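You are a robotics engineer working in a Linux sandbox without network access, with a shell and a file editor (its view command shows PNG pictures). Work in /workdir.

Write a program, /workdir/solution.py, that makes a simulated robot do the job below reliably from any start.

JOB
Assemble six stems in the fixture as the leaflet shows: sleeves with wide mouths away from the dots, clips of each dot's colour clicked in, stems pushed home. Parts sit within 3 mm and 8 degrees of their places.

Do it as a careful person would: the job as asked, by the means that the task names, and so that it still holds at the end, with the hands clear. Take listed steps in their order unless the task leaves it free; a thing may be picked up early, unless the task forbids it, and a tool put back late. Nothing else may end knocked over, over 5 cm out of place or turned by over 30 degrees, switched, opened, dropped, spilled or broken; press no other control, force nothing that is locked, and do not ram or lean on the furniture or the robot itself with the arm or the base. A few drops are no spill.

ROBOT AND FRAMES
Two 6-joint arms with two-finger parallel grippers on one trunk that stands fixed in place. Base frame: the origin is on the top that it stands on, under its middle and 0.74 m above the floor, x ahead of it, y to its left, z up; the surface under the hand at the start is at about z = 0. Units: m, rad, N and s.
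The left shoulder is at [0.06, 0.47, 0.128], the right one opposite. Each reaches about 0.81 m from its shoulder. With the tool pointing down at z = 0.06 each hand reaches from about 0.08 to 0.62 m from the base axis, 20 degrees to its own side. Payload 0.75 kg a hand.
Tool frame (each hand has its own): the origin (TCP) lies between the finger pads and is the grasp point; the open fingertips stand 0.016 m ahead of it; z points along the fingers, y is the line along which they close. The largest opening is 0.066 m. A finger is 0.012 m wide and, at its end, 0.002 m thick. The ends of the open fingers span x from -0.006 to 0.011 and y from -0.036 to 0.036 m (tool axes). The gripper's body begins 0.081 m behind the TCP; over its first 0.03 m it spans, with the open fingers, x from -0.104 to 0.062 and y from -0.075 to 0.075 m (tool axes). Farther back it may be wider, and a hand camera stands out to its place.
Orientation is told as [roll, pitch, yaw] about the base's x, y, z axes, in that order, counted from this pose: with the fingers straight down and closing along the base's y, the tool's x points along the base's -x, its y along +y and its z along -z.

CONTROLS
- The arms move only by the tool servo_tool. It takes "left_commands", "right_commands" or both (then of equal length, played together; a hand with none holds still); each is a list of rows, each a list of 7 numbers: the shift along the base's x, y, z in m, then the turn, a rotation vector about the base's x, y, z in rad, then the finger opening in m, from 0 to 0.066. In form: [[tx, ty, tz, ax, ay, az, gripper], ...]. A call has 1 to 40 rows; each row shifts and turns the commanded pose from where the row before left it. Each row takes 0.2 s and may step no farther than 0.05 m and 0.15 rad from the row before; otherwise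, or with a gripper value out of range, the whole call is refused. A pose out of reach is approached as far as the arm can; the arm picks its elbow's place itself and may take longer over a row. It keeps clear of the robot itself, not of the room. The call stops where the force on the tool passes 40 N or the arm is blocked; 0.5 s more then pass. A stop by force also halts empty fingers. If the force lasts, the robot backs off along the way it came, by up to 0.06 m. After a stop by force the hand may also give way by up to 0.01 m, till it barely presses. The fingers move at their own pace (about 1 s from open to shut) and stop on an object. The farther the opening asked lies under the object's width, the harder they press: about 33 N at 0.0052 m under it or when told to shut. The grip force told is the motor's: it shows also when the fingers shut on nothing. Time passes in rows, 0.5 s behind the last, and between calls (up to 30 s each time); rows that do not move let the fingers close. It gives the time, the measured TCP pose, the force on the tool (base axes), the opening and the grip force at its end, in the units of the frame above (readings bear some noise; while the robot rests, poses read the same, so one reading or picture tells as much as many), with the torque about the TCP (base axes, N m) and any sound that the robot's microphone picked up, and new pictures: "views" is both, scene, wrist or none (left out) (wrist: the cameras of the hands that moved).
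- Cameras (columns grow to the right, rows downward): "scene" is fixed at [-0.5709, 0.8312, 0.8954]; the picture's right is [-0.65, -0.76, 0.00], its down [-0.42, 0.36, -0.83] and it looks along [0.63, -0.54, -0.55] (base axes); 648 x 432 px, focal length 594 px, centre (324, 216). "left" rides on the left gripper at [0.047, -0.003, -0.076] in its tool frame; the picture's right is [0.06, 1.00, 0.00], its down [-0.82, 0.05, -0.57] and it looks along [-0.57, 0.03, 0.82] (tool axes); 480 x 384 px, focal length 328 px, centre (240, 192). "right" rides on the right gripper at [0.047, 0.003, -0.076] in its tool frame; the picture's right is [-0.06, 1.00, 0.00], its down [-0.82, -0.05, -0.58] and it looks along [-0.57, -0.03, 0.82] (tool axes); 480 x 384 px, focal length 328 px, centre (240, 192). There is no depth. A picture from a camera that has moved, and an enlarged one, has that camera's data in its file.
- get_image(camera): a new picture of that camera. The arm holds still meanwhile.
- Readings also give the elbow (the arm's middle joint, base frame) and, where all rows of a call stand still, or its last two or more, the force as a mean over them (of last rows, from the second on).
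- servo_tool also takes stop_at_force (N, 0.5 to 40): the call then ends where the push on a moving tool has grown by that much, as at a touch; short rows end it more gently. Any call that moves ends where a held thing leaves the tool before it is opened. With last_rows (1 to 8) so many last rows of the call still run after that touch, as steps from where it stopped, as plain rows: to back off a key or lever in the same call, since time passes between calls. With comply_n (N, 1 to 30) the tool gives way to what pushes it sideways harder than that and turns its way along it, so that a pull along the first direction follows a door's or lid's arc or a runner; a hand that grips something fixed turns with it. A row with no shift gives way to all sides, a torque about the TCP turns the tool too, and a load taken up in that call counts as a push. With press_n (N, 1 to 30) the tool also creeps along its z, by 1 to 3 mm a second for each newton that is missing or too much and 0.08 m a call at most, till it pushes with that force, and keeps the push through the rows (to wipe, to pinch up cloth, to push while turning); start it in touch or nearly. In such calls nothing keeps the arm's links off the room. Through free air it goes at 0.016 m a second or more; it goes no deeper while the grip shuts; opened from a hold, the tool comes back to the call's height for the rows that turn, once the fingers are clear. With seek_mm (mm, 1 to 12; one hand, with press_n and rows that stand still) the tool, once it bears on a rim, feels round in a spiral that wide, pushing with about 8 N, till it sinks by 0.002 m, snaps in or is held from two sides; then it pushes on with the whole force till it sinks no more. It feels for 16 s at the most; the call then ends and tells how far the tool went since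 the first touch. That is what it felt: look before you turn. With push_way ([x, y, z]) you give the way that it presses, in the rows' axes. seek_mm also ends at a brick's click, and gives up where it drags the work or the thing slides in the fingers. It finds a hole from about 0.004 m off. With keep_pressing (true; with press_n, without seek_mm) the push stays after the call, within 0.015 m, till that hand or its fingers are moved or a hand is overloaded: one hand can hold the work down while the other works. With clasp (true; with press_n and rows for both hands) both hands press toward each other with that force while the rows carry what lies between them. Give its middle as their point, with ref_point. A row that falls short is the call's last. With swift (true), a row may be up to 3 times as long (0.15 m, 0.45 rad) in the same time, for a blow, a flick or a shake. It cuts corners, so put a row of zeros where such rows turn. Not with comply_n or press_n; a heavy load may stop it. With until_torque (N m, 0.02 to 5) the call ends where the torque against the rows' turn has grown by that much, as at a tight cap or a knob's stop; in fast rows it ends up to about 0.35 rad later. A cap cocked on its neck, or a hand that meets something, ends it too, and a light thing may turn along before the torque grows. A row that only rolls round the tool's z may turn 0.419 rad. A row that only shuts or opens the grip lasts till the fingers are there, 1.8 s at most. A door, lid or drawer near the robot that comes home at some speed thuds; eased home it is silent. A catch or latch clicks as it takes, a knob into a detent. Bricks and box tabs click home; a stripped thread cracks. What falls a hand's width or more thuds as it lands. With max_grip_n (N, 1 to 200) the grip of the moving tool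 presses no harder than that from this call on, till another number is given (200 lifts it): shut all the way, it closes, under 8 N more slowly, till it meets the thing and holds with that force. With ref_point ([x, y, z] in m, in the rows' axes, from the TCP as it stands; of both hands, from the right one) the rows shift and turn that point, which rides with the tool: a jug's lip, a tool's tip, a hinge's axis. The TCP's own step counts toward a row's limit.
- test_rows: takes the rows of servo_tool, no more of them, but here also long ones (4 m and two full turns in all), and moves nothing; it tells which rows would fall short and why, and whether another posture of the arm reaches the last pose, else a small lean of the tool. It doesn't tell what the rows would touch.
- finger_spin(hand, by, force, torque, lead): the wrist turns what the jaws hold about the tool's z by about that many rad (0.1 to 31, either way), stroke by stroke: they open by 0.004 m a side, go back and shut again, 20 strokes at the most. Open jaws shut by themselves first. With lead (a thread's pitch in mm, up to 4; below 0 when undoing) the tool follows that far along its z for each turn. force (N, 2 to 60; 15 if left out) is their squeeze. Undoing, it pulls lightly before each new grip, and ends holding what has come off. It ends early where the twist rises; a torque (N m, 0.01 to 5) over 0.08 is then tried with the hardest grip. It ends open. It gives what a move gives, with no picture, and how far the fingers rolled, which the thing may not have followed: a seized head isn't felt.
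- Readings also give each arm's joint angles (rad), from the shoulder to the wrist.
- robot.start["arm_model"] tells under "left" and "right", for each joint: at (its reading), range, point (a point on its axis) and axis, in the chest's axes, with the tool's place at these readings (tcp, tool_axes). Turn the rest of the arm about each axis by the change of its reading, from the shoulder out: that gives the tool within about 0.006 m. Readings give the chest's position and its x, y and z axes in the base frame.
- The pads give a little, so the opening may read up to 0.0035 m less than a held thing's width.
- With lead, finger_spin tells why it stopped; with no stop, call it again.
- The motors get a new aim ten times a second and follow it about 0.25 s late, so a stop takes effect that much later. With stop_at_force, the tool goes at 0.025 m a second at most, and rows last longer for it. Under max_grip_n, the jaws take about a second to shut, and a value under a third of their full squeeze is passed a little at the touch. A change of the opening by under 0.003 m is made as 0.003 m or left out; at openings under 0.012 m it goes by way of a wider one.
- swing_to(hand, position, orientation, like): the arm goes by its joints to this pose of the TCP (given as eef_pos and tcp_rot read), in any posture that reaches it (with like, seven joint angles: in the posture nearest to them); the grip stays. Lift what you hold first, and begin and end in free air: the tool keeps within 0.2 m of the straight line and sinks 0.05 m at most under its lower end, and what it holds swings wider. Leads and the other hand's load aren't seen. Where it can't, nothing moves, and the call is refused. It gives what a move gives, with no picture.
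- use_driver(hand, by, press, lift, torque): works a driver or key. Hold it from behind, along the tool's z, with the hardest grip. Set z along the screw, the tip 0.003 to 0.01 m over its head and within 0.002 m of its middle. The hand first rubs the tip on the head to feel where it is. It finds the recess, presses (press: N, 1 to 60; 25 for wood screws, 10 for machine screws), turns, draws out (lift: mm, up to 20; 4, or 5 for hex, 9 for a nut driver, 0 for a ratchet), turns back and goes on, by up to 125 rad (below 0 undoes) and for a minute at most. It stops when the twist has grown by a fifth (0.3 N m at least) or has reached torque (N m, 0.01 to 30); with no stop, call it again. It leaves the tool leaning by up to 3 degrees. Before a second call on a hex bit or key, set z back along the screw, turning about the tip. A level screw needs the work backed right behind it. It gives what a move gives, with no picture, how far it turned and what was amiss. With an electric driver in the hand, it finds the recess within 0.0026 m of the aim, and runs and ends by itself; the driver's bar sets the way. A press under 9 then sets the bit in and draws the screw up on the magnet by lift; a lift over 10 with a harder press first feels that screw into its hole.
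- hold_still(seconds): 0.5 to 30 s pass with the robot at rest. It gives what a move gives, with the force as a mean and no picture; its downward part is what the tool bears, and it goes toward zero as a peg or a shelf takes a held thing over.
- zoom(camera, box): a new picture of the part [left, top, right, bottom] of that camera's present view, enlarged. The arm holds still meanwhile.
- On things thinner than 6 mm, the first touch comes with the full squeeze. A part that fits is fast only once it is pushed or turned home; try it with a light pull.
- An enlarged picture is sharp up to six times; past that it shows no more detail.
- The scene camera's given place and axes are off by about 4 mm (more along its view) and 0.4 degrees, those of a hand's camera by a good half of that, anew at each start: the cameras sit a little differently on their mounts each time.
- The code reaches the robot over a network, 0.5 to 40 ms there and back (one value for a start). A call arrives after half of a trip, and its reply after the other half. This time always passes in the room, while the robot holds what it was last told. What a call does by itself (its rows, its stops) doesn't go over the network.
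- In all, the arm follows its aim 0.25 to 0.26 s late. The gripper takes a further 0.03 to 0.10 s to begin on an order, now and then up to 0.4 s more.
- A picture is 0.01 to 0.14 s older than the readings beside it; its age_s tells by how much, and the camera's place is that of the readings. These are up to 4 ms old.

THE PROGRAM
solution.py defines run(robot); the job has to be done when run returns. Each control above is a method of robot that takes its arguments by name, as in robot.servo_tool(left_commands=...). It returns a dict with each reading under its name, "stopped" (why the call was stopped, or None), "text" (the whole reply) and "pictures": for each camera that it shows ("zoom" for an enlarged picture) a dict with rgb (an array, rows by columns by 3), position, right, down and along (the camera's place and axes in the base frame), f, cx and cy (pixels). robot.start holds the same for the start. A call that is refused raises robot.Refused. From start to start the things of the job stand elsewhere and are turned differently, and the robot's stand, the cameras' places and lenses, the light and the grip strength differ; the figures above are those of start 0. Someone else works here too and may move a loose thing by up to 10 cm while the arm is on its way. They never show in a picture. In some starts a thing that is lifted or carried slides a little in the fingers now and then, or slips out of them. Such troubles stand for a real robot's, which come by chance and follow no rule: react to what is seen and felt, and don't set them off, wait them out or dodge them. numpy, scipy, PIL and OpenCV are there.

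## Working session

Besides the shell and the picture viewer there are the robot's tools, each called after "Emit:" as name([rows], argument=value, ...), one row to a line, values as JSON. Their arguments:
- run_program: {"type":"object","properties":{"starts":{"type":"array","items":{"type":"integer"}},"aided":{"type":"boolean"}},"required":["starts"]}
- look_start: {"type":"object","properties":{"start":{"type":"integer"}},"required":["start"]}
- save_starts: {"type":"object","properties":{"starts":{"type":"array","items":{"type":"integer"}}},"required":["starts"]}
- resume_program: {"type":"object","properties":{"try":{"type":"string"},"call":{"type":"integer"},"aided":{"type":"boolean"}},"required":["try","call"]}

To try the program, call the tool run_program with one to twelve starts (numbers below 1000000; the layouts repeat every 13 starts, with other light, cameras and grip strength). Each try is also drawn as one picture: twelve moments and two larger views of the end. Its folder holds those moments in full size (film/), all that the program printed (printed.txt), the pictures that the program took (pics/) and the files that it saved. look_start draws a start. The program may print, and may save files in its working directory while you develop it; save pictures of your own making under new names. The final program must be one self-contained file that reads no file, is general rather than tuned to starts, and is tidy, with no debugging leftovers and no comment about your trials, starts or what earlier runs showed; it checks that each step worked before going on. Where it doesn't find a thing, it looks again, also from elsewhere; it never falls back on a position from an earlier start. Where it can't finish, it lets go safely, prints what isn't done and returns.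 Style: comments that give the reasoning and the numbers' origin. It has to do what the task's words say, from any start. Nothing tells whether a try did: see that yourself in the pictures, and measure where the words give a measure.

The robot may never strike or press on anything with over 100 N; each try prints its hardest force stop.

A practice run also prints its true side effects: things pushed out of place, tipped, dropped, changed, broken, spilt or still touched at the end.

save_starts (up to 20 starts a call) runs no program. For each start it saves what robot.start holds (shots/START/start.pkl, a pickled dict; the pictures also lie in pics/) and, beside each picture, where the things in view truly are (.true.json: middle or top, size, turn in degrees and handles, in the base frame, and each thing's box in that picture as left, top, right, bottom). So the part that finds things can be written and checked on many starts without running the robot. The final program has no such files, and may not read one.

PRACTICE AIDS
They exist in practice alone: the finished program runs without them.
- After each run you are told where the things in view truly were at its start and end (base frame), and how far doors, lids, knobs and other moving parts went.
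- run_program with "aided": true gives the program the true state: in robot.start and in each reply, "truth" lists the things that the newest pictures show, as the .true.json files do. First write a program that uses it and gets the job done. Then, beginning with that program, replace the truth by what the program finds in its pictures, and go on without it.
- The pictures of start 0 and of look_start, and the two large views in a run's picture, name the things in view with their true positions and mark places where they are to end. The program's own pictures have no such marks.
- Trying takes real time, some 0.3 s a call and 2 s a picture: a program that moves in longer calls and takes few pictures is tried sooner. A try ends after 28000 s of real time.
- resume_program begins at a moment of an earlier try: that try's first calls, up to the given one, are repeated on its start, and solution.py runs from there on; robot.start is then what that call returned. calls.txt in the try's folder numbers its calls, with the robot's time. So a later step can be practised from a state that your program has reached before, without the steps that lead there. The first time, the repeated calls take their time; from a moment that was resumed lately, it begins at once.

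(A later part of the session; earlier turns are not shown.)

```bash
cd /workdir; sed -n '1440,1520p' runs/079_start301/log.txt | grep -v "match clip" | cut -c1-190; sed -n '1595,1682p' runs/079_start301/log.txt | grep -v "match clip" | grep -v " go " | cut -c1-190 | head -40;  ls runs/079_start301/o | grep jpg | sed 's/.jpg//' | sort -n | awk '$1>350 && $1<421' | tr '\n' ' '
```

```text
[351 598s]   go (-108.1,-296.0,90.0|0.0,16.0,89.5) off [2.4 1.2 0.2]
[352 601s]   r 11 [ 36.7 265.3  -7. ] g0  -> [247.3 -19.   96.6] F [-2.4, -9.6, -1.2] w10.7 
[352 601s]   go (-69.2,-30.7,88.4|-0.8,17.0,89.8) off [ 3.1 -0.  -3.6]
[353 601s]    match fix pic353 score 0.83 n 286 d [ 0.2  0.3 -0.3 -0.  -0.   0. ] wh 0.40 m 195 0.38s
[353 601s]   located (0.0,0.0,0.0|0.0,0.0,0.0) score 0.83 hand (-66.2,-31.0,85.2|-0.3,18.1,89.9)
[353 601s]    match sleeve pic353 score 0.69 n 175 d [ 0.1  0.2  0.1  0.8 -0.2  0. ] wh 0.55 m 82.9 0.12s
[353 601s]   located (-71.3,0.1,42.6|1.5,-1.0,-90.0) score 0.69 hand (-66.2,-31.0,85.1|-0.3,18.1,89.9)
[354 603s]   r 4 [ -5.   24.6 -13.5] g0  -> [240.8   4.3  82.1] F [-4.5, -13.0, -2.0] w10.7 
[354 603s]   go (-71.6,-6.0,71.5|-1.6,17.2,89.6) off [-0.9 -1.5 -1. ]
[355 604s]   r 3 [ 1.3  2.5 -6.3] g0  -> [242.9   8.   77.9] F [-0.9, -6.5, -0.7] w10.7 
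[355 604s]   go (-71.6,-6.0,64.5|-1.6,17.2,89.6) off [1.3 2.4 1.7]
[356 604s]   held (2.7,-0.0,2.5|0.0,16.2,180.0) -> (2.5,0.4,2.0|0.7,16.0,-178.9)
[356 604s]    match sleeve pic356 score 0.66 n 188 d [ 0.1  0.2 -0.1 -0.   0.   0. ] wh 0.60 m 81 0.11s
[356 604s]   located (-71.2,0.1,42.6|1.5,-1.0,-90.0) score 0.66 hand (-70.4,-3.5,66.2|-2.0,16.4,89.3)
[357 605s]   r 4 [-1.6 -5.3 -9. ] g0  -> [241.5   3.3  69.4] F [2.1, 4.2, 3.9] w10.7 
[357 605s]   go (-71.2,-6.1,60.8|-2.0,17.1,88.7) off [-0.6 -2.3 -2.9]
[358 606s]   r 2 [0.6 2.2 0.1] g0  -> [241.5   3.5  69.3] F [0.9, 2.8, 6.3] w10.7 
[358 606s]   go (-71.2,-6.1,57.9|-2.2,17.0,88.7) off [-0.6 -2.1 -0.1]
[359 607s]   r 2 [0.6 2.  0.1] g0  -> [241.5   4.8  68.9] F [-3.3, -13.6, 0.7] w10.7 
[359 607s]   go (-71.2,-6.1,57.8|-2.3,17.0,88.7) off [-0.6 -0.7 -0.5]
[360 608s]   r 2 [0.6 0.7 0. ] g0  -> [242.3   6.1  68.8] F [-3.9, -12.2, 0.0] w10.7 
[360 608s]   go (-71.2,-6.1,57.4|-2.2,17.1,88.7) off [ 0.2  0.6 -0.1]
[361 609s]   r 3 [0.4 1.4 6.5] g0  -> [242.2   6.3  70. ] F [-3.3, -10.6, -2.3] w10.7 
[361 609s]   go (-71.2,-6.1,59.8|-2.3,17.2,88.7) off [ 0.2  0.8 -1.4]
[362 611s]   r 4 [-0.8 -3.  -9.4] g0  -> [242.3   6.3  68.9] F [-0.5, 0.8, 4.4] w10.7 
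[362 611s]   go (-71.2,-6.1,53.3|-2.3,17.3,88.7) off [0.3 0.8 4. ]
[363 611s]   r 1 [1.4 1.7 8. ] g0  -> [242.4   8.2  71.3] F [2.6, 4.3, 0.1] w10.7 
[364 613s]   r 1 [0. 0. 0.] g24 {'max_grip_n': 200} -> [242.7   7.8  70.7] F [-1.3, -6.2, -1.4] w23.7 
[365 614s]   r 3 [-1.8  6.8 11.9] g24  -> [242.4  13.1  83.4] F [-3.7, -12.9, -2.4] w23.7 
[365 614s]   go (-71.0,0.3,72.5|-2.5,16.8,88.6) off [ 0.2  1.1 -0.7]
[366 614s]    match sleeve pic366 score 0.62 n 291 d [-0.1 -1.  -0.1  0.   0.  -0. ] wh 0.82 m 110 0.14s
[366 614s]   located (-71.8,0.1,42.6|1.5,-0.9,-90.0) score 0.62 hand (-70.5,1.4,71.8|-2.5,16.7,88.5)
[366 614s]   located (-70.5,-1.2,56.0|7.2,-2.8,-100.6) score 0.67 hand (-70.7,1.4,71.8|-2.5,16.7,88.5)
[366 614s] MISHAP the clip has not clicked in
[367 615s]   r 3 [-0.5  5.6 18.2] g24  -> [242.4  20.1  99.7] F [-2.7, -8.6, -1.6] w23.7 
[367 615s]   go (-71.3,6.8,90.0|-2.5,16.7,88.5) off [ 0.5  1.4 -1.9]
[367 615s]  CHOSE ('blue clip', '(-70.5,-1.2,57.0|7.2,-2.8,-100.6)', 'right', 0.0, '(0.0,0.0,-2.0|0.0,0.0,180.0)', 'square')
[368 617s]   r 6 [  4.4 -16.2  12.8] g66  -> [242.6   6.4 105. ] F [3.1, 11.6, 0.2] w66.0 
[368 617s]   go (-70.5,-1.2,90.0|0.0,0.0,79.4) off [-0.9  0.4  0.6]
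[369 617s]   located (-70.9,-0.3,57.0|4.7,-5.4,-102.3) score 0.65 hand (-71.4,-0.8,90.4|-0.4,0.3,79.6)
[370 626s]   r 4 [  0.5  -0.2 -17.6] g66  -> [243.5   7.4  99.4] F [1.3, 0.9, 3.1] w66.0 
[370 626s]   go (-70.9,-0.3,85.0|0.0,0.0,77.7) off [ 0.2  0.7 -0.2]
[371 626s]   located (-71.0,-0.8,57.0|4.8,-6.8,-102.3) score 0.63 hand (-70.7,0.5,84.5|-0.1,-0.4,77.9)
[372 628s]   r 3 [ -0.2  -1.3 -13.5] g24  -> [243.2   5.   86.1] F [-0.2, 1.3, 2.3] w23.8 
[372 628s]   go (-71.0,-0.8,71.0|0.0,0.0,77.7) off [-0.1 -1.1  0.2]
[373 629s]   r 2 [ 0.1  1.  -7.2] g24  -> [243.3   6.2  81.2] F [0.9, 0.6, 2.7] w23.8 
[373 629s]   go (-71.0,-0.8,64.0|0.0,0.0,77.7) off [-0.1  0.1  2.3]
[374 630s]   r 4 [ -0.   -0.2 -11.3] g24  -> [244.3   5.3  68.9] F [-0.2, 1.2, 2.5] w23.8 
[374 630s]   go (-71.0,-0.8,55.0|0.0,0.0,77.7) off [ 1.  -0.6 -1. ]
[375 631s]   r 1 [0. 0. 0.] g0 {'max_grip_n': 8} -> [242.9   6.3  68.5] F [0.7, 3.9, 7.0] w17.4 
[376 633s]   r 1 [0. 0. 0.] g24 {'max_grip_n': 200} -> [242.6   5.6  69.8] F [-2.9, -6.5, -0.8] w23.8 
[376 633s] MISHAP the fingers did not close on the blue clip
[377 634s]   r 4 [ 1.4  4.3 52. ] g24  -> [244.3   9.  105.5] F [-0.4, 0.2, -3.6] w23.8 
[390 665s]  CHOSE ('blue clip', '(-72.0,-2.5,57.1|-0.3,0.9,-86.6)', 'right', 0.1, '(-0.7,0.0,-1.3|0.0,-8.0,180.0)', 'square')
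[391 676s]   l 17 [168.5 432.1  98.4] g66  -> [413.5 428.5 212.4] F [-6.5, -0.5, -2.4] w66.0 
[392 680s]   r 17 [-171.2  431.  -116.2] g66  -> [240.4  -3.8 102.7] F [-3.4, -7.6, -1.9] w66.0 
[393 680s]   located (-71.6,-3.5,57.1|5.1,3.4,-85.8) score 0.74 hand (-73.6,-8.6,87.0|1.3,-7.8,93.3)
[394 689s]   r 4 [ 1.1 -1.5 -6.4] g66  -> [243.4  -2.9  97.8] F [1.3, 2.3, 2.4] w66.0 
[395 689s]   located (-71.4,-3.3,57.2|4.1,8.1,-85.8) score 0.72 hand (-70.1,-7.7,81.8|-0.3,-7.8,94.3)
[396 691s]   r 4 [ -1.7   2.9 -11.1] g24  -> [242.9   0.3  88.5] F [-0.2, 0.3, 2.6] w24.5 
[397 692s]   r 2 [-0.7  0.4 -7.8] g24  -> [242.8   0.4  81.6] F [1.3, 0.5, 2.9] w24.5 
[398 693s]   r 3 [-0.7  1.5 -9.8] g24  -> [242.2   0.5  71.7] F [0.6, 1.2, 2.5] w24.5 
[399 695s]   r 1 [0. 0. 0.] g0 {'max_grip_n': 8} -> [241.4   0.9  71.1] F [0.4, -1.5, 4.1] w10.6 
[400 696s]   r 4 [ 1.9  4.9 32. ] g0  -> [241.7   2.8  85.2] F [0.3, 0.4, -5.0] w10.7 
[401 697s]   r 4 [ 3.6 -6.5 20.6] g0  -> [241.   1. 106.] F [0.0, 0.5, -4.4] w10.6 
[402 699s]   r 5 [ -3.2 -38.5  -8. ] g0  -> [243.8 -37.7 106. ] F [3.9, 8.9, -0.2] w10.6 
[403 699s]    match fix pic403 score 0.82 n 348 d [ 0.1  0.  -0.7 -0.  -0.  -0.1] wh 0.42 m 232 0.38s
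[403 699s]   located (0.0,0.0,0.0|0.0,0.0,0.0) score 0.82 hand (-69.2,-45.3,91.8|-1.7,1.4,89.7)
[403 699s]    match sleeve pic403 score 0.71 n 168 d [ 0.1  0.3 -0.1 -0.3 -0.   0. ] wh 0.55 m 83.9 0.11s
[403 699s]   located (-71.5,0.1,42.5|1.2,-0.9,-89.9) score 0.71 hand (-69.2,-45.3,91.9|-1.7,1.4,89.7)
[404 701s]   r 6 [ -1.5  45.6 -27.6] g0  -> [241.6   4.6  84.1] F [-3.2, -9.6, -1.1] w10.6 
[405 702s]   r 3 [ -1.2  -3.3 -10.6] g0  -> [239.4   5.6  78.6] F [0.0, 0.7, 2.3] w10.6 
[406 702s]   held (0.5,0.0,1.9|0.0,0.0,-180.0) -> (0.5,0.1,1.7|1.3,-2.0,-177.9)
[406 702s]    match sleeve pic406 score 0.58 n 161 d [ 0.3  0.1  0.2 -0.2  0.1  0.1] wh 0.48 m 53.6 0.11s
[406 702s]   located (-71.5,-0.1,42.5|1.0,-0.9,-89.9) score 0.58 hand (-73.9,-1.5,64.3|-0.9,0.7,89.9)
[407 704s]   r 4 [ 6.1 -2.6  8.3] g0  -> [241.7   2.8  73.6] F [3.7, 9.8, -1.3] w10.6 
[408 705s]   r 4 [ -0.3  -1.  -18.5] g0  -> [241.9   3.   70.6] F [0.0, 2.4, 10.2] w10.6 
[409 706s]   r 1 [ 0.   2.4 10.9] g0  -> [241.8   2.8  70.7] F [1.2, 0.3, 1.1] w10.6 
[410 707s]   r 1 [0. 0. 0.] g24 {'max_grip_n': 200} -> [241.5   1.8  70.8] F [-1.0, -3.1, -0.5] w23.6 
[411 708s]   r 3 [ 0.4  1.6 24. ] g24  -> [242.    3.   84.5] F [0.4, 1.0, -3.3] w23.6 
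[412 708s]    match sleeve pic412 score 0.63 n 267 d [-0.3 -0.2  0.   0.6 -0.1 -0.4] wh 0.73 m 104 0.14s
[412 708s]   located (-71.6,0.1,42.5|1.6,-0.9,-90.3) score 0.63 hand (-71.5,-4.2,70.1|-0.5,0.5,87.7)
[412 708s]   located (-71.9,-2.9,56.0|1.3,3.3,-90.0) score 0.75 hand (-71.5,-4.2,70.1|-0.5,0.5,87.7)
[413 709s]   r 1 [0. 0. 0.] g0 {'max_grip_n': 200} -> [241.9   3.2  85. ] F [0.1, 1.4, -3.7] w0.0 
[414 710s]   r 3 [ -1.5  -3.2 -22.6] g0  -> [242.6   2.5  78.7] F [0.3, 1.9, 1.9] w0.0 
[415 712s]   r 3 [-1.3  1.   0. ] g0  -> [241.5   2.7  77.3] F [0.0, 0.3, 1.5] w0.0 
[416 713s]   r 4 [ 0.   0.5 -6.4] g0  -> [241.6   2.9  74.5] F [-0.1, -2.3, 7.1] w0.0 
[417 714s]   r 1 [-0.6 -1.7 -5.9] g0  -> [241.7   2.8  74.3] F [-1.4, -2.6, 11.6] w0.0 
[417 714s]   lean [-0. -0. -4.] (-71.9,-4.3,59.8|-0.2,0.3,87.6)
[418 714s]   r 1 [-0.6 -1.7 -5.9] g0  -> [241.7   2.7  74.1] F [0.3, 0.2, 15.6] w0.0 
[418 714s]   lean [-0. -0. -4.] (-71.9,-4.3,59.6|-0.2,0.1,87.4)
[419 715s]   r 1 [-0.6 -1.7 -5.9] g0  -> [241.8   2.3  73. ] F [-2.3, -8.6, 17.0] w0.0 {'heard': 'snap'}
[419 715s]   lean [-0. -0. -4.] (-71.8,-4.8,58.5|-0.2,0.3,87.4)
353 356 366 369 371 380 382 390 393 395 403 406 412 
```

```bash
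cd /workdir; ls; ls dev; wc -l dev/*.py solution.py; cat dev/mk.sh; ls runs | tail -20
```

```text
__pycache__
dev
dev_022
dev_027
dev_043
log.txt
pics
raw.pkl
runs
shots
solution.py
start0
tmp
col.py
err0.py
err1.py
fing0.py
fingfit.py
fixfit.py
fk0.py
hooks.py
kin0.py
lag.py
leaf.py
mk.sh
p1_geom.py
p2_vision.py
p3_shapes.py
p4_arm.py
p5_plan.py
p6_job.py
parts.py
raw.py
rematch.py
shapefit.py
stiff.py
t_body.py
t_clip.py
t_find.py
t_fix.py
t_lay.py
t_mast.py
t_mast2.py
t_plan.py
t_room.py
t_tip.py
vis0.py
x1.py
x10.py
x11.py
x12.py
x13.py
x14.py
x15.py
x16.py
x17.py
x18.py
x19.py
x2.py
x20.py
x21.py
x22.py
x23.py
x24.py
x25.py
x26.py
x27.py
x3.py
x4.py
x5.py
x6.py
x7.py
x8.py
x9.py
    30 dev/col.py
    13 dev/err0.py
    26 dev/err1.py
    13 dev/fing0.py
    23 dev/fingfit.py
    89 dev/fixfit.py
    20 dev/fk0.py
   145 dev/hooks.py
    15 dev/kin0.py
    17 dev/lag.py
    17 dev/leaf.py
   180 dev/p1_geom.py
   253 dev/p2_vision.py
   169 dev/p3_shapes.py
   377 dev/p4_arm.py
   364 dev/p5_plan.py
   828 dev/p6_job.py
    69 dev/parts.py
    15 dev/raw.py
    14 dev/rematch.py
    38 dev/shapefit.py
    16 dev/stiff.py
    14 dev/t_body.py
    32 dev/t_clip.py
    20 dev/t_find.py
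    11 dev/t_fix.py
    32 dev/t_lay.py
    22 dev/t_mast.py
    20 dev/t_mast2.py
    42 dev/t_plan.py
    15 dev/t_room.py
    18 dev/t_tip.py
    59 dev/vis0.py
    31 dev/x1.py
    16 dev/x10.py
    23 dev/x11.py
    14 dev/x12.py
    23 dev/x13.py
    11 dev/x14.py
    12 dev/x15.py
     5 dev/x16.py
     5 dev/x17.py
    11 dev/x18.py
    16 dev/x19.py
    13 dev/x2.py
    11 dev/x20.py
    10 dev/x21.py
    19 dev/x22.py
    18 dev/x23.py
    15 dev/x24.py
    23 dev/x25.py
    23 dev/x26.py
    15 dev/x27.py
    62 dev/x3.py
    15 dev/x4.py
    16 dev/x5.py
    57 dev/x6.py
    15 dev/x7.py
    16 dev/x8.py
    11 dev/x9.py
  2312 solution.py
  5834 total
#!/bin/bash
cd /workdir; cat dev/p1_geom.py dev/p2_vision.py dev/p3_shapes.py dev/p4_arm.py dev/p5_plan.py dev/p6_job.py $(for f in "$@"; do echo dev/$f.py; done) > solution.py; python3 -m py_compile solution.py
075_start253
075_start254
075_start255
075_start256
076_start300
076_start301
076_start302
076_start303
076_start304
076_start305
076_start306
076_start307
076_start308
076_start309
076_start310
076_start311
077_start301
078_start301
079_start301
079_start311
```

```bash
cd /workdir; sed -n 1,420p dev/p6_job.py
```

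```text
# ----------------------------------------------------------------------------- the job

UP = np.array([0, 0, 1.0])
EXACT = np.zeros(6)
HOME = 32.7         # a stem's middle along its sleeve when its collar meets the wide mouth
BORE_PLAY = 2.5     # the bore is this much wider than the stem all round, so the stem lies low
CLIP_SEAT = 12.2    # a clip's middle over the sleeve's axis once it has clicked in,
CLIP_PROUD = 1.2    # and how much higher it lies on the catches before that
TILT = 6 * DEG      # lifts a sleeve's narrow end 10 mm over its wide one, clear of the posts
TRIES = 12          # at each step
SEARCHES = 8        # of the whole table, in all


def read_dots(picture, fixture):
    """By bay, the colours of the dots that show if the fixture has this pose in the camera."""
    disc = np.array([(x, y, 0) for x in (-4, 0, 4) for y in (-4, 0, 4)])
    return {number: colour for number, colour in product(range(6), CLIPS)
            if picture.share(colour, apply(fixture, disc + (bay_x(number), DOT_Y, PLATE))) > 0.85}


def fork_upright(picture, stem):
    """Whether both prongs' ends show, and the slot between them, for this pose in the camera."""
    ends = [picture.share("orange", apply(stem, [(-106.8, side * y, z) for y in (4.3, 5.1, 5.9) for z in (-3, -1.5, 0)]))
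            for side in (-1, 1)]
    slot = picture.share("orange", apply(stem, [(-108, y, z) for y in (-1, 0, 1) for z in (-4.5, -3.5)]))
    return min(ends) - slot > 0.25


def centred(picture, camera, rod):
    """A rod's pose slid along it just so far that a whole stem overhangs no end that is in sight."""
    def bare(x):
        across = apply(inv(camera) @ rod, [(x, y, 0) for y in (-3, 0, 3)])
        return picture.share("table", across) + picture.share("grey", across) > 0.9

    beyond = np.array([x for x in range(-175, 176, 5) if bare(x)])
    return rod @ shift(min(range(-70, 71, 10), key=lambda x: np.sum(np.abs(beyond - x) < 105) + abs(x) / 10))


class Bay:
    def __init__(self, number):
        self.number, self.x = number, bay_x(number)
        # The sleeve's narrow end, and with it the clip's roller, points to the dot.
        self.seat = shift(self.x, 0, SEAT) @ turn(z=-90 * DEG)
        self.colour = None
        self.sleeve = self.clip = self.stem = None      # the poses of the parts that are in it
        self.clicked = self.home = self.checked = False
        self.suspect, self.alarms = False, 0            # whether its sleeve may have been knocked, and how often it seemed so
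        self.rolls, self.rolling = 0, None              # how often its stem has been rolled, and which way

    @property
    def pocket(self):
        """Where a clip lies before it is pressed in."""
        return self.sleeve @ shift(POCKET, 0, CLIP_SEAT + CLIP_PROUD)

    def contents(self):
        parts = (SLEEVE, self.sleeve), (CLIPS.get(self.colour), self.clip), (STEM, self.stem)
        return [(kind.shape, place) for kind, place in parts if place is not None]

    def explains(self, place):
        """Whether a sleeve seen at this pose is just the one in this bay, taken to be higher."""
        ends = apply(inv(self.seat) @ place, [(-25, 0, 0), (25, 0, 0)])
        return self.sleeve is not None and (np.abs(ends[:, :2]) < (60, 10)).all()

    def lacks(self):
        """The steps that are still to do here."""
        steps = {"sleeve": self.sleeve is not None, "second look": not self.suspect,
                 "clip": self.clicked, "stem": self.home, "last check": self.checked}
        return [step for step, done in steps.items() if not done]


class Job:
    def __init__(self, robot):
        self.arms = [Arm(robot, "right"), Arm(robot, "left")]
        self.plan = Planner(self.arms)
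        self.bays = [Bay(number) for number in range(6)]
        self.busy = self.arms[0]            # the one arm that is not parked
        self.holds = {}                     # by a kind's name, the grasps that will fit the next one
        self.searches = 0

    # ---- getting about

    def park(self, arm):
        arm.opening = 66.0
        self.move(arm, arm.base @ hand_pose(400, np.sign(arm.pivots[0, 1]) * 430, 200))

    def move(self, arm, goal):
        """Up, across and down."""
        for hand in self.plan.route(arm, goal):
            error = gap(arm.hand, hand)
            if norm(error[:3]) > 8 or norm(error[3:]) > 3 * DEG:
                arm.go(hand)

    def travel(self, arm, goal):
        if self.busy is not arm:
            self.park(self.busy)
        self.busy = arm
        self.move(arm, goal)

    def view(self, arm, point, distance, **options):
        """A picture of this point, or None if this arm can't get one."""
        hand = self.plan.viewpoint(arm, np.array(point, float), distance, **options)
        if hand is None:
            return None
        arm.opening = 66.0
        try:
            self.travel(arm, hand)
        except (Mishap, arm.robot.Refused):
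            return None
        return arm.picture()

    def blockers(self, arm, x=0.0, reach=1.5 * PITCH, but=None):
        """The load, and the parts in the bays within reach of x, but for the one at that pose."""
        things = [(shape, place) for bay in self.bays if abs(bay.x - x) < reach
                  for shape, place in bay.contents() if place is not but]
        return things + ([(arm.load.kind.shape, arm.hand @ arm.held)] if arm.load else [])

    def see_fixture(self, arm, picture):
        return arm.locate(picture, FIXTURE, [np.eye(4)], EXACT, self.blockers(arm, reach=np.inf)) is not None

    def see_fitted(self, arm, picture, kind, guesses, loose, but):
        blockers = self.blockers(arm, guesses[0][0, 3], but=but) + [(FIXTURE, np.eye(4))]
        return arm.locate(picture, kind.shape, guesses, loose, blockers)

    def resee_sleeve(self, arm, picture, bay, loose):
        place = self.see_fitted(arm, picture, SLEEVE, [bay.sleeve], loose, bay.sleeve)
        if place is not None:
            bay.sleeve = place
        return place is not None

    def confirm_sleeve(self, arm, picture, bay):
        """The same from close by, where a sleeve can't fail to show unless it has been knocked.
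        After two alarms, though, the pictures are taken to be at fault."""
        if not self.resee_sleeve(arm, picture, bay, spread(0.5, 0.5, 0.3, 1, 0.3, 0.3)) and bay.alarms < 2:
            bay.suspect, bay.alarms = True, bay.alarms + 1
            raise Mishap("the sleeve does not show where it was")

    # ---- finding things

    def spots(self, arm):
        """Points that, seen from 380 mm, cover this arm's half of the table."""
        side = np.sign(arm.pivots[0, 1])
        return [apply(arm.base, (x, side * y, 0))
                for x, y in ((310, 200), (530, 260), (530, 440), (290, 420), (70, 250), (110, 70))]

    def fixture_at(self, arm, picture, patch):
        """The pose of the fixture that shows as this patch, or None. Its edges fit nearly as well
        the other way round, which the dots rule out, or one bay off, so that is tried too."""
        def merit(sighting):
            return sighting.merit * (len(read_dots(picture, sighting.in_camera)) >= 3)

        best = max((arm.sight(picture, FIXTURE, level(patch, 0) @ turn(z=end), spread(10, 10, 0, 0, 0, 5))
                    for end in (0, np.pi)), key=merit)
        best = max((arm.sight(picture, FIXTURE, level(best.pose) @ shift(x), spread(5, 5, 0, 0, 0, 1))
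                    for x in (-PITCH, 0, PITCH)), key=merit)
        return level(best.pose) if best.score > 0.5 and merit(best) else None

    def find_fixture(self):
        """The arm that finds the fixture, and its pose. Both arms have to reach it, so begin between them."""
        for arm in self.arms:
            for point in [(330, 0, 0), (270, 0, 0), (390, 0, 0)] + self.spots(arm):
                picture = self.view(arm, point, 380)
                for patch in picture.patches(arm.camera, "grey", 295, 165, PLATE)[:2] if picture else []:
                    place = self.fixture_at(arm, picture, patch)
                    if place is not None:
                        return arm, place
        raise Mishap("the fixture is nowhere to be seen")

    def calibrate(self, arm):
        """Show the filter the fixture from several sides, and read the dots meanwhile."""
        facing, seen = -np.sign(arm.pivots[0, 1]), 0
        for x, distance, yaw in ((0, 330, 90), (-40, 250, 30), (40, 210, 75), (-80, 220, -15)):
            picture = self.view(arm, (x, -facing * 30, BEAM), distance, yaws=facing * (yaw + np.array([0, 15])))
            if picture and self.see_fixture(arm, picture):
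                seen += 1
                for number, colour in read_dots(picture, inv(arm.camera)).items():
                    self.bays[number].colour = colour
        if seen < 2:
            raise Mishap(f"the {arm.side} camera does not make out the fixture")

    def find_leaflet(self, arm):
        """It stands right behind the fixture, and the wall 40 mm behind its top. Until it is
        found, all of that strip counts as taken."""
        picture = self.view(arm, (230, 0, 60), 480, yaws=(-30, -15, 0, 15, 30))
        place = picture and arm.locate(picture, LEAFLET, [shift(175)], spread(8, 25, 0.5, 0.2, 0.5, 3))
        if place is not None:
            self.plan.room[0] = (place @ turn(y=30 * DEG), (0, -210, 0), (250, 210, 304))

    def identify(self, arm, picture, part, loose, habit=1.05):
        """The best sighting of a part near its pose, any way round and in any rest; on the rail
        it can only be upright. Where two fit about equally, it is taken to be upright, and by
        the factor `habit` to lie as it was believed to."""
        nestled = part.floor is None and part.shape is not ROD
        blockers = self.blockers(arm, part.pose[0, 3]) + [(FIXTURE, np.eye(4))] if nestled else []
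        rests = part.kind.rests[:1] if part.floor == RAIL else part.kind.rests
        sightings = [(arm.sight(picture, part.shape, part.ground @ turn(z=end * DEG), loose, blockers, rest),
                      (1.1 if rest is rests[0] else 1) * (habit if rest is part.rest and not end else 1))
                     for rest in rests for end in range(0, 360, 90 if part.small else 180)]
        return max(sightings, key=lambda pair: pair[0].merit * pair[1])[0]

    def see_rack(self, arm, picture, point):
        """The rack's pose, if it shows clearly under this point. It is light and may get shoved."""
        for patch in picture.patches(arm.camera, "wood", 230, 50, BOARD):
            if (np.abs(apply(inv(patch), point)[:2]) < (140, 45)).all():
                # A patch's heading comes in steps of 11 degrees, more than one fit can bridge.
                rack = max((arm.sight(picture, RACK, level(patch, 0) @ turn(z=yaw * DEG), spread(15, 4, 0, 0, 0, 2))
                            for yaw in (-4, 0, 4)), key=lambda sighting: sighting.merit)
                clear = rack.score > 0.7 and rack.whole > 0.5
                if clear or not self.plan.rack:     # a rough idea of an obstacle is better than none
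                    self.plan.rack = [(rack.pose, *box) for box in RACK.boxes]
                if clear:
                    return rack.pose
        return None

    def clip_at(self, arm, picture, kind, patch):
        """The clip that shows as this patch. Its size tells little of its height, so it lies
        where the line of sight meets the rail, the board, the fixture's plate or the table."""
        rail, board, plate, table = (Part(kind, arm.lifted(patch, floor), floor) for floor in (RAIL, BOARD, PLATE, 0))
        if clearance(level(plate.pose, 0)[None, :3, 3], self.plan.bench[:1]) < 0:
            return plate
        ring = [(15 * np.cos(a), 15 * np.sin(a), -3) for a in np.arange(16) * np.pi / 8]
        wood = picture.share("wood", apply(inv(arm.camera) @ rail.pose, ring))
        rack = self.see_rack(arm, picture, rail.pose[:3, 3]) if wood else None
        if rack is None:
            return rail if wood > 0.5 else table
        return next((part for part, outline in ((rail, (115, 5.5)), (board, (116, 26)))
                     if (np.abs((inv(rack) @ part.pose)[:2, 3]) < outline).all()), table)

    def part_at(self, arm, picture, kind, patch):
        """The part that shows as this patch, or None if there can't be one."""
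        plan, part = self.plan, Part(kind, patch, 0)
        if kind is STEM and clearance(apply(part.pose, kind.shape.core), plan.bench[:1]).min() < 0:
            return Part(kind, arm.lifted(patch, BEAM))      # it leans on the fixture, or lies across it
        if part.small:
            part = self.clip_at(arm, picture, kind, patch)
        middle = level(part.pose, 5)[None, :3, 3]
        # All that can lie flat on the fixture is a clip beside the cradles, and a dot is none.
        dots = [(shift(bay.x, DOT_Y), (-10, -10, 0), (10, 10, PLATE))
                for bay in self.bays if bay.colour in (None, kind.shape.colour)]
        barred = plan.bench[1:2] + dots if part.floor == PLATE else plan.bench[:1]
        if min(plan.distances(arm, middle, False), clearance(middle, barred)) < 0:
            return None
        if kind is SLEEVE and clearance(apply(level(part.pose, 5), kind.shape.core), plan.bench[:1]).min() < 0:
            return Part(kind, arm.lifted(patch, PLATE / 2))     # one end is on the plate
        return part

    def scan(self, arm, picture, kinds):
        """Add the parts of these kinds that lie about in this picture to the list."""
        plan = self.plan
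        for bay in self.bays:
            if bay.stem is not None:
                picture.cover(apply(inv(arm.camera) @ bay.stem, [(-112, -9, 0), (112, -9, 0), (112, 9, 0), (-112, 9, 0)]))
        for kind in kinds:
            for patch in picture.patches(arm.camera, kind.shape.colour, kind.length, kind.width, kind.rests[0][2, 3])[:8]:
                part = self.part_at(arm, picture, kind, patch)
                if part is None:
                    continue
                best = self.identify(arm, arm.picture(part.pose[:3, 3]) if part.small else picture, part,
                                     spread(2 + kind.length / 30, 3, 0.3, 0.5, 0.3, 1 + 200 / kind.length))
                found = Part(kind, best.pose, part.floor, best.score * best.whole)
                same = [other for other in plan.loose if other.kind is kind and
                        (np.abs(apply(inv(other.frame), found.pose[:3, 3])[:2]) < (kind.length * 0.7 + 8, 20)).all()]
                if best.score > ENOUGH and best.whole > 0.6 and all(other.score < found.score for other in same):
                    plan.loose = [other for other in plan.loose if other not in same] + [found]

    def survey(self, arm):
        for point in self.spots(arm):
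            picture = self.view(arm, point, 380)
            if picture:
                self.scan(arm, picture, [SLEEVE, STEM, *CLIPS.values()])

    def look_for(self, arm, kind, point):
        picture = self.view(arm, point, 300)
        if picture:
            self.scan(arm, picture, [kind])

    def find_lost(self, arm, kind, *places):
        """Look for a part that has left the fingers at one of these poses. Unless it turns up on
        the table, it may have come to rest on the fixture below."""
        known, sightings = len(self.plan.loose), []
        for place in places:
            self.look_for(arm, kind, place[:3, 3] * (1, 1, 0))
            if len(self.plan.loose) > known:
                return
        for place in places:
            picture = self.by_fixture(kind, place) and self.view(arm, level(place, SEAT)[:3, 3], 220)
            for guess in self.perches(arm, picture, kind, place) if picture and self.see_fixture(arm, picture) else []:
                # The first fit begins too far off to tell which side is up.
                for loose in (spread(10, 10, 4, 10, 6, 8), spread(4, 2, 3, 12, 4, 3)):
                    sightings.append(self.identify(arm, picture, Part(kind, guess), loose))
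                    guess = sightings[-1].pose
        sightings = [sighting for sighting in sightings if sighting.score > ENOUGH
                     and not (kind is SLEEVE and any(bay.explains(sighting.pose) for bay in self.bays))]
        if sightings:
            self.plan.loose.append(Part(kind, max(sightings, key=lambda sighting: sighting.merit).pose))

    def by_fixture(self, kind, place):
        return clearance(level(place, 0)[None, :3, 3], self.plan.bench[:1])[0] < kind.length / 2

    def perches(self, arm, picture, kind, place):
        """How a part may lie on the fixture below this pose: at any of its levels. A sleeve may also
        roll into the groove between two others, or lean from the posts or the plate down to the table."""
        guesses = [level(place, z) @ kind.rests[0] for z in (PLATE, BEAM, POSTS, SEAT + SLEEVE_AXIS)]
        if kind is SLEEVE:
            guesses.append(shift(round(place[0, 3] / PITCH) * PITCH, place[1, 3], SEAT + 14.5) @ turn(z=90 * DEG))
            guesses += [level(place, 20) @ shift(30 * end) @ kind.rests[0] @ turn(y=22 * end * DEG) for end in (-1, 1)]
            # Both are grey, so its patch shows only where the fixture's is left out.
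            corners = [corner for _, low, high in self.plan.bench[:2] for corner in product(*zip(low, high))]
            patches = picture.without(apply(inv(arm.camera), corners)).patches(arm.camera, "grey", kind.length, kind.width, 20)
            guesses += [patch for patch in patches if abs(patch[0, 3]) < 150 and self.by_fixture(kind, patch)]
        return guesses

    def search(self, kind):
        """Look the table over again until a part of this kind turns up, each time from
        other viewpoints."""
        self.searches += 1
        if self.searches > SEARCHES:
            raise Mishap(f"no {kind.name} is to be found")
        offset, distance = ((0, 340), (70, 270), (-70, 270))[self.searches % 3]
        for arm in sorted(self.arms, key=lambda arm: arm is not self.busy):
            for point in self.spots(arm) + [np.array([0, DOT_Y, PLATE])]:
                picture = self.view(arm, point + (offset, offset / 2, 0), distance)
                if picture:
                    self.scan(arm, picture, [kind])
                if any(part.kind is kind for part in self.plan.loose):
                    return

    def prepare(self):
        for arm in self.arms:
            self.park(arm)
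        for arm in self.arms:
            if not (arm.find_mount() or self.view(arm, self.spots(arm)[0], 300) and arm.find_mount()):
                raise Mishap(f"the {arm.side} camera does not make out its fingers")
        first, fixture = self.find_fixture()
        self.plan.bench = [(np.eye(4), (-150, -100, -20), (150, 68, PLATE - 0.5)),
                           (np.eye(4), (-141, -58, 0), (141, 58, POSTS + 2))]
        self.plan.room = [(shift(165) @ turn(y=30 * DEG), (0, -260, 0), (250, 260, 304)),
                          (shift(365), (0, -2000, 0), (500, 2000, 2000))]
        for arm in self.arms:
            arm.anchor(inv(fixture), spread(25, 25, 0, 0, 0, 4) if arm is first else spread(4, 4, 0, 0, 0, 1))
        for arm in sorted(self.arms, key=lambda arm: arm is not first):
            arm.base = first.base
            self.calibrate(arm)
            if arm is first:
                self.find_leaflet(arm)
            self.survey(arm)
        if not all(bay.colour for bay in self.bays):
            raise Mishap("the colours of the dots can't be read")

    # ---- taking a part

    def choose(self, kind):
        """A part of this kind, and the grasp and arm to fit it with, or else to move it. First
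        come those that are perched or have tumbled, or lie close to the fixture, which is the
        more in the way the fuller it gets; then the awkward ones, since the near bays leave more choice."""
        plan, holds, options = self.plan, self.holds[kind.name], []
        for part in [part for part in plan.loose if part.kind is kind]:
            grasp, arm = plan.useful_grasp(part, holds, 8)
            close = abs(part.pose[1, 3]) < 170
            urgency = 200 * (part.floor is None) + 100 * (not part.upright) + 50 * part.handled + 30 * close
            options.append((urgency + (grasp.cost if arm else -1), part, grasp, arm))
        for _, part, grasp, arm in sorted(options, key=lambda option: -option[0]):
            if arm is None:
                # There are few places that both arms reach, so the one that can fit it had better move it.
                spares = makeshifts(kind) + lug_grasps(part)
                grasp, arm = plan.grasp(part, {arm: [spare._replace(cost=spare.cost + 6 * (not holds[arm])) for spare in spares]
                                               for arm in self.arms})
            if arm:
                return part, grasp, arm
            plan.loose.remove(part)
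        return None

    def pick(self, part, grasp, arm):
        """One try at taking a part. It is looked at twice on the way down, as it may have been moved."""
        planned, rest, arm.opening = part.frame, part.rest, 66.0
        self.travel(arm, self.plan.above(arm, planned @ grasp.hand))
        # How far it may be off in height, roll and pitch. A clip's size tells little of its
        # height, a stem's outline little of its roll.
        perched = {"sleeve": (2, 8, 4), "stem": (15, 0.5, 10)}.get(part.kind.name, (0.3, 8, 8))
        tilts = perched if part.floor is None else (0.3, 0.5, 0.3)
        for first in (True, False):
            picture = arm.picture(part.pose[:3, 3] if part.small else None)
            if first:
                # Among the fixture's many edges a wrong way round fits more easily by chance. And
                # two viewpoints that disagree must not send the hand to and fro for ever.
                habit = (2 if part.floor is None else 1.05) + 0.2 * part.looks
                part.looks += 1
                place = arm.believe(self.identify(arm, picture, part, spread(7, 7, *tilts, 4 + 4 * part.small), habit))
            else:
                lie = inv(part.frame) @ part.pose
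                place = arm.believe(arm.sight(picture, part.shape, part.frame, spread(2, 2, *tilts, 2), (), lie))
            if place is None:
                self.plan.loose.remove(part)
                arm.bad_poses.append(arm.hand)
                return self.find_lost(arm, part.kind, part.pose)
            part.put(centred(picture, arm.camera, place) if part.shape is ROD and first else place)
            if (part.rest is not rest or not near(part.frame, planned, spread(15, 15, 15, 8, 8, 8))
                    or self.plan.cost(arm, [part.frame @ grasp.hand]) == np.inf):
                return None         # to be planned anew
            if first:
                arm.go(part.frame @ grasp.hand @ shift(z=-30))
        self.close_on(part, grasp, arm)

    def close_on(self, part, grasp, arm):
        kind, hand = part.kind, part.frame @ grasp.hand
        part.score = 0          # it may get shoved now, so any later sighting of it is better
        arm.opening = grasp.opening
        for back in (16, 9):
            if not arm.resting:
                arm.go(hand @ shift(z=-back), 8)
        # A thin rod's picture tells little about its height, so the table is felt for instead.
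        # A perched one is taken up to 5 mm deeper than it seems to need.
        if not arm.settle(hand @ shift(z=-9), (3, 6) if kind is STEM else (1.5, 3)):
            raise Mishap(f"something is in the way to the {kind.name}")
        if kind is STEM:
            arm.feel(hand[:3, 2], 12 if part.floor is None else 20)
            if part.floor == 0:
                part.pose = shift(z=apply(arm.hand, fingers(grasp.opening))[:, 2].min() - 0.3) @ part.pose
        else:
```

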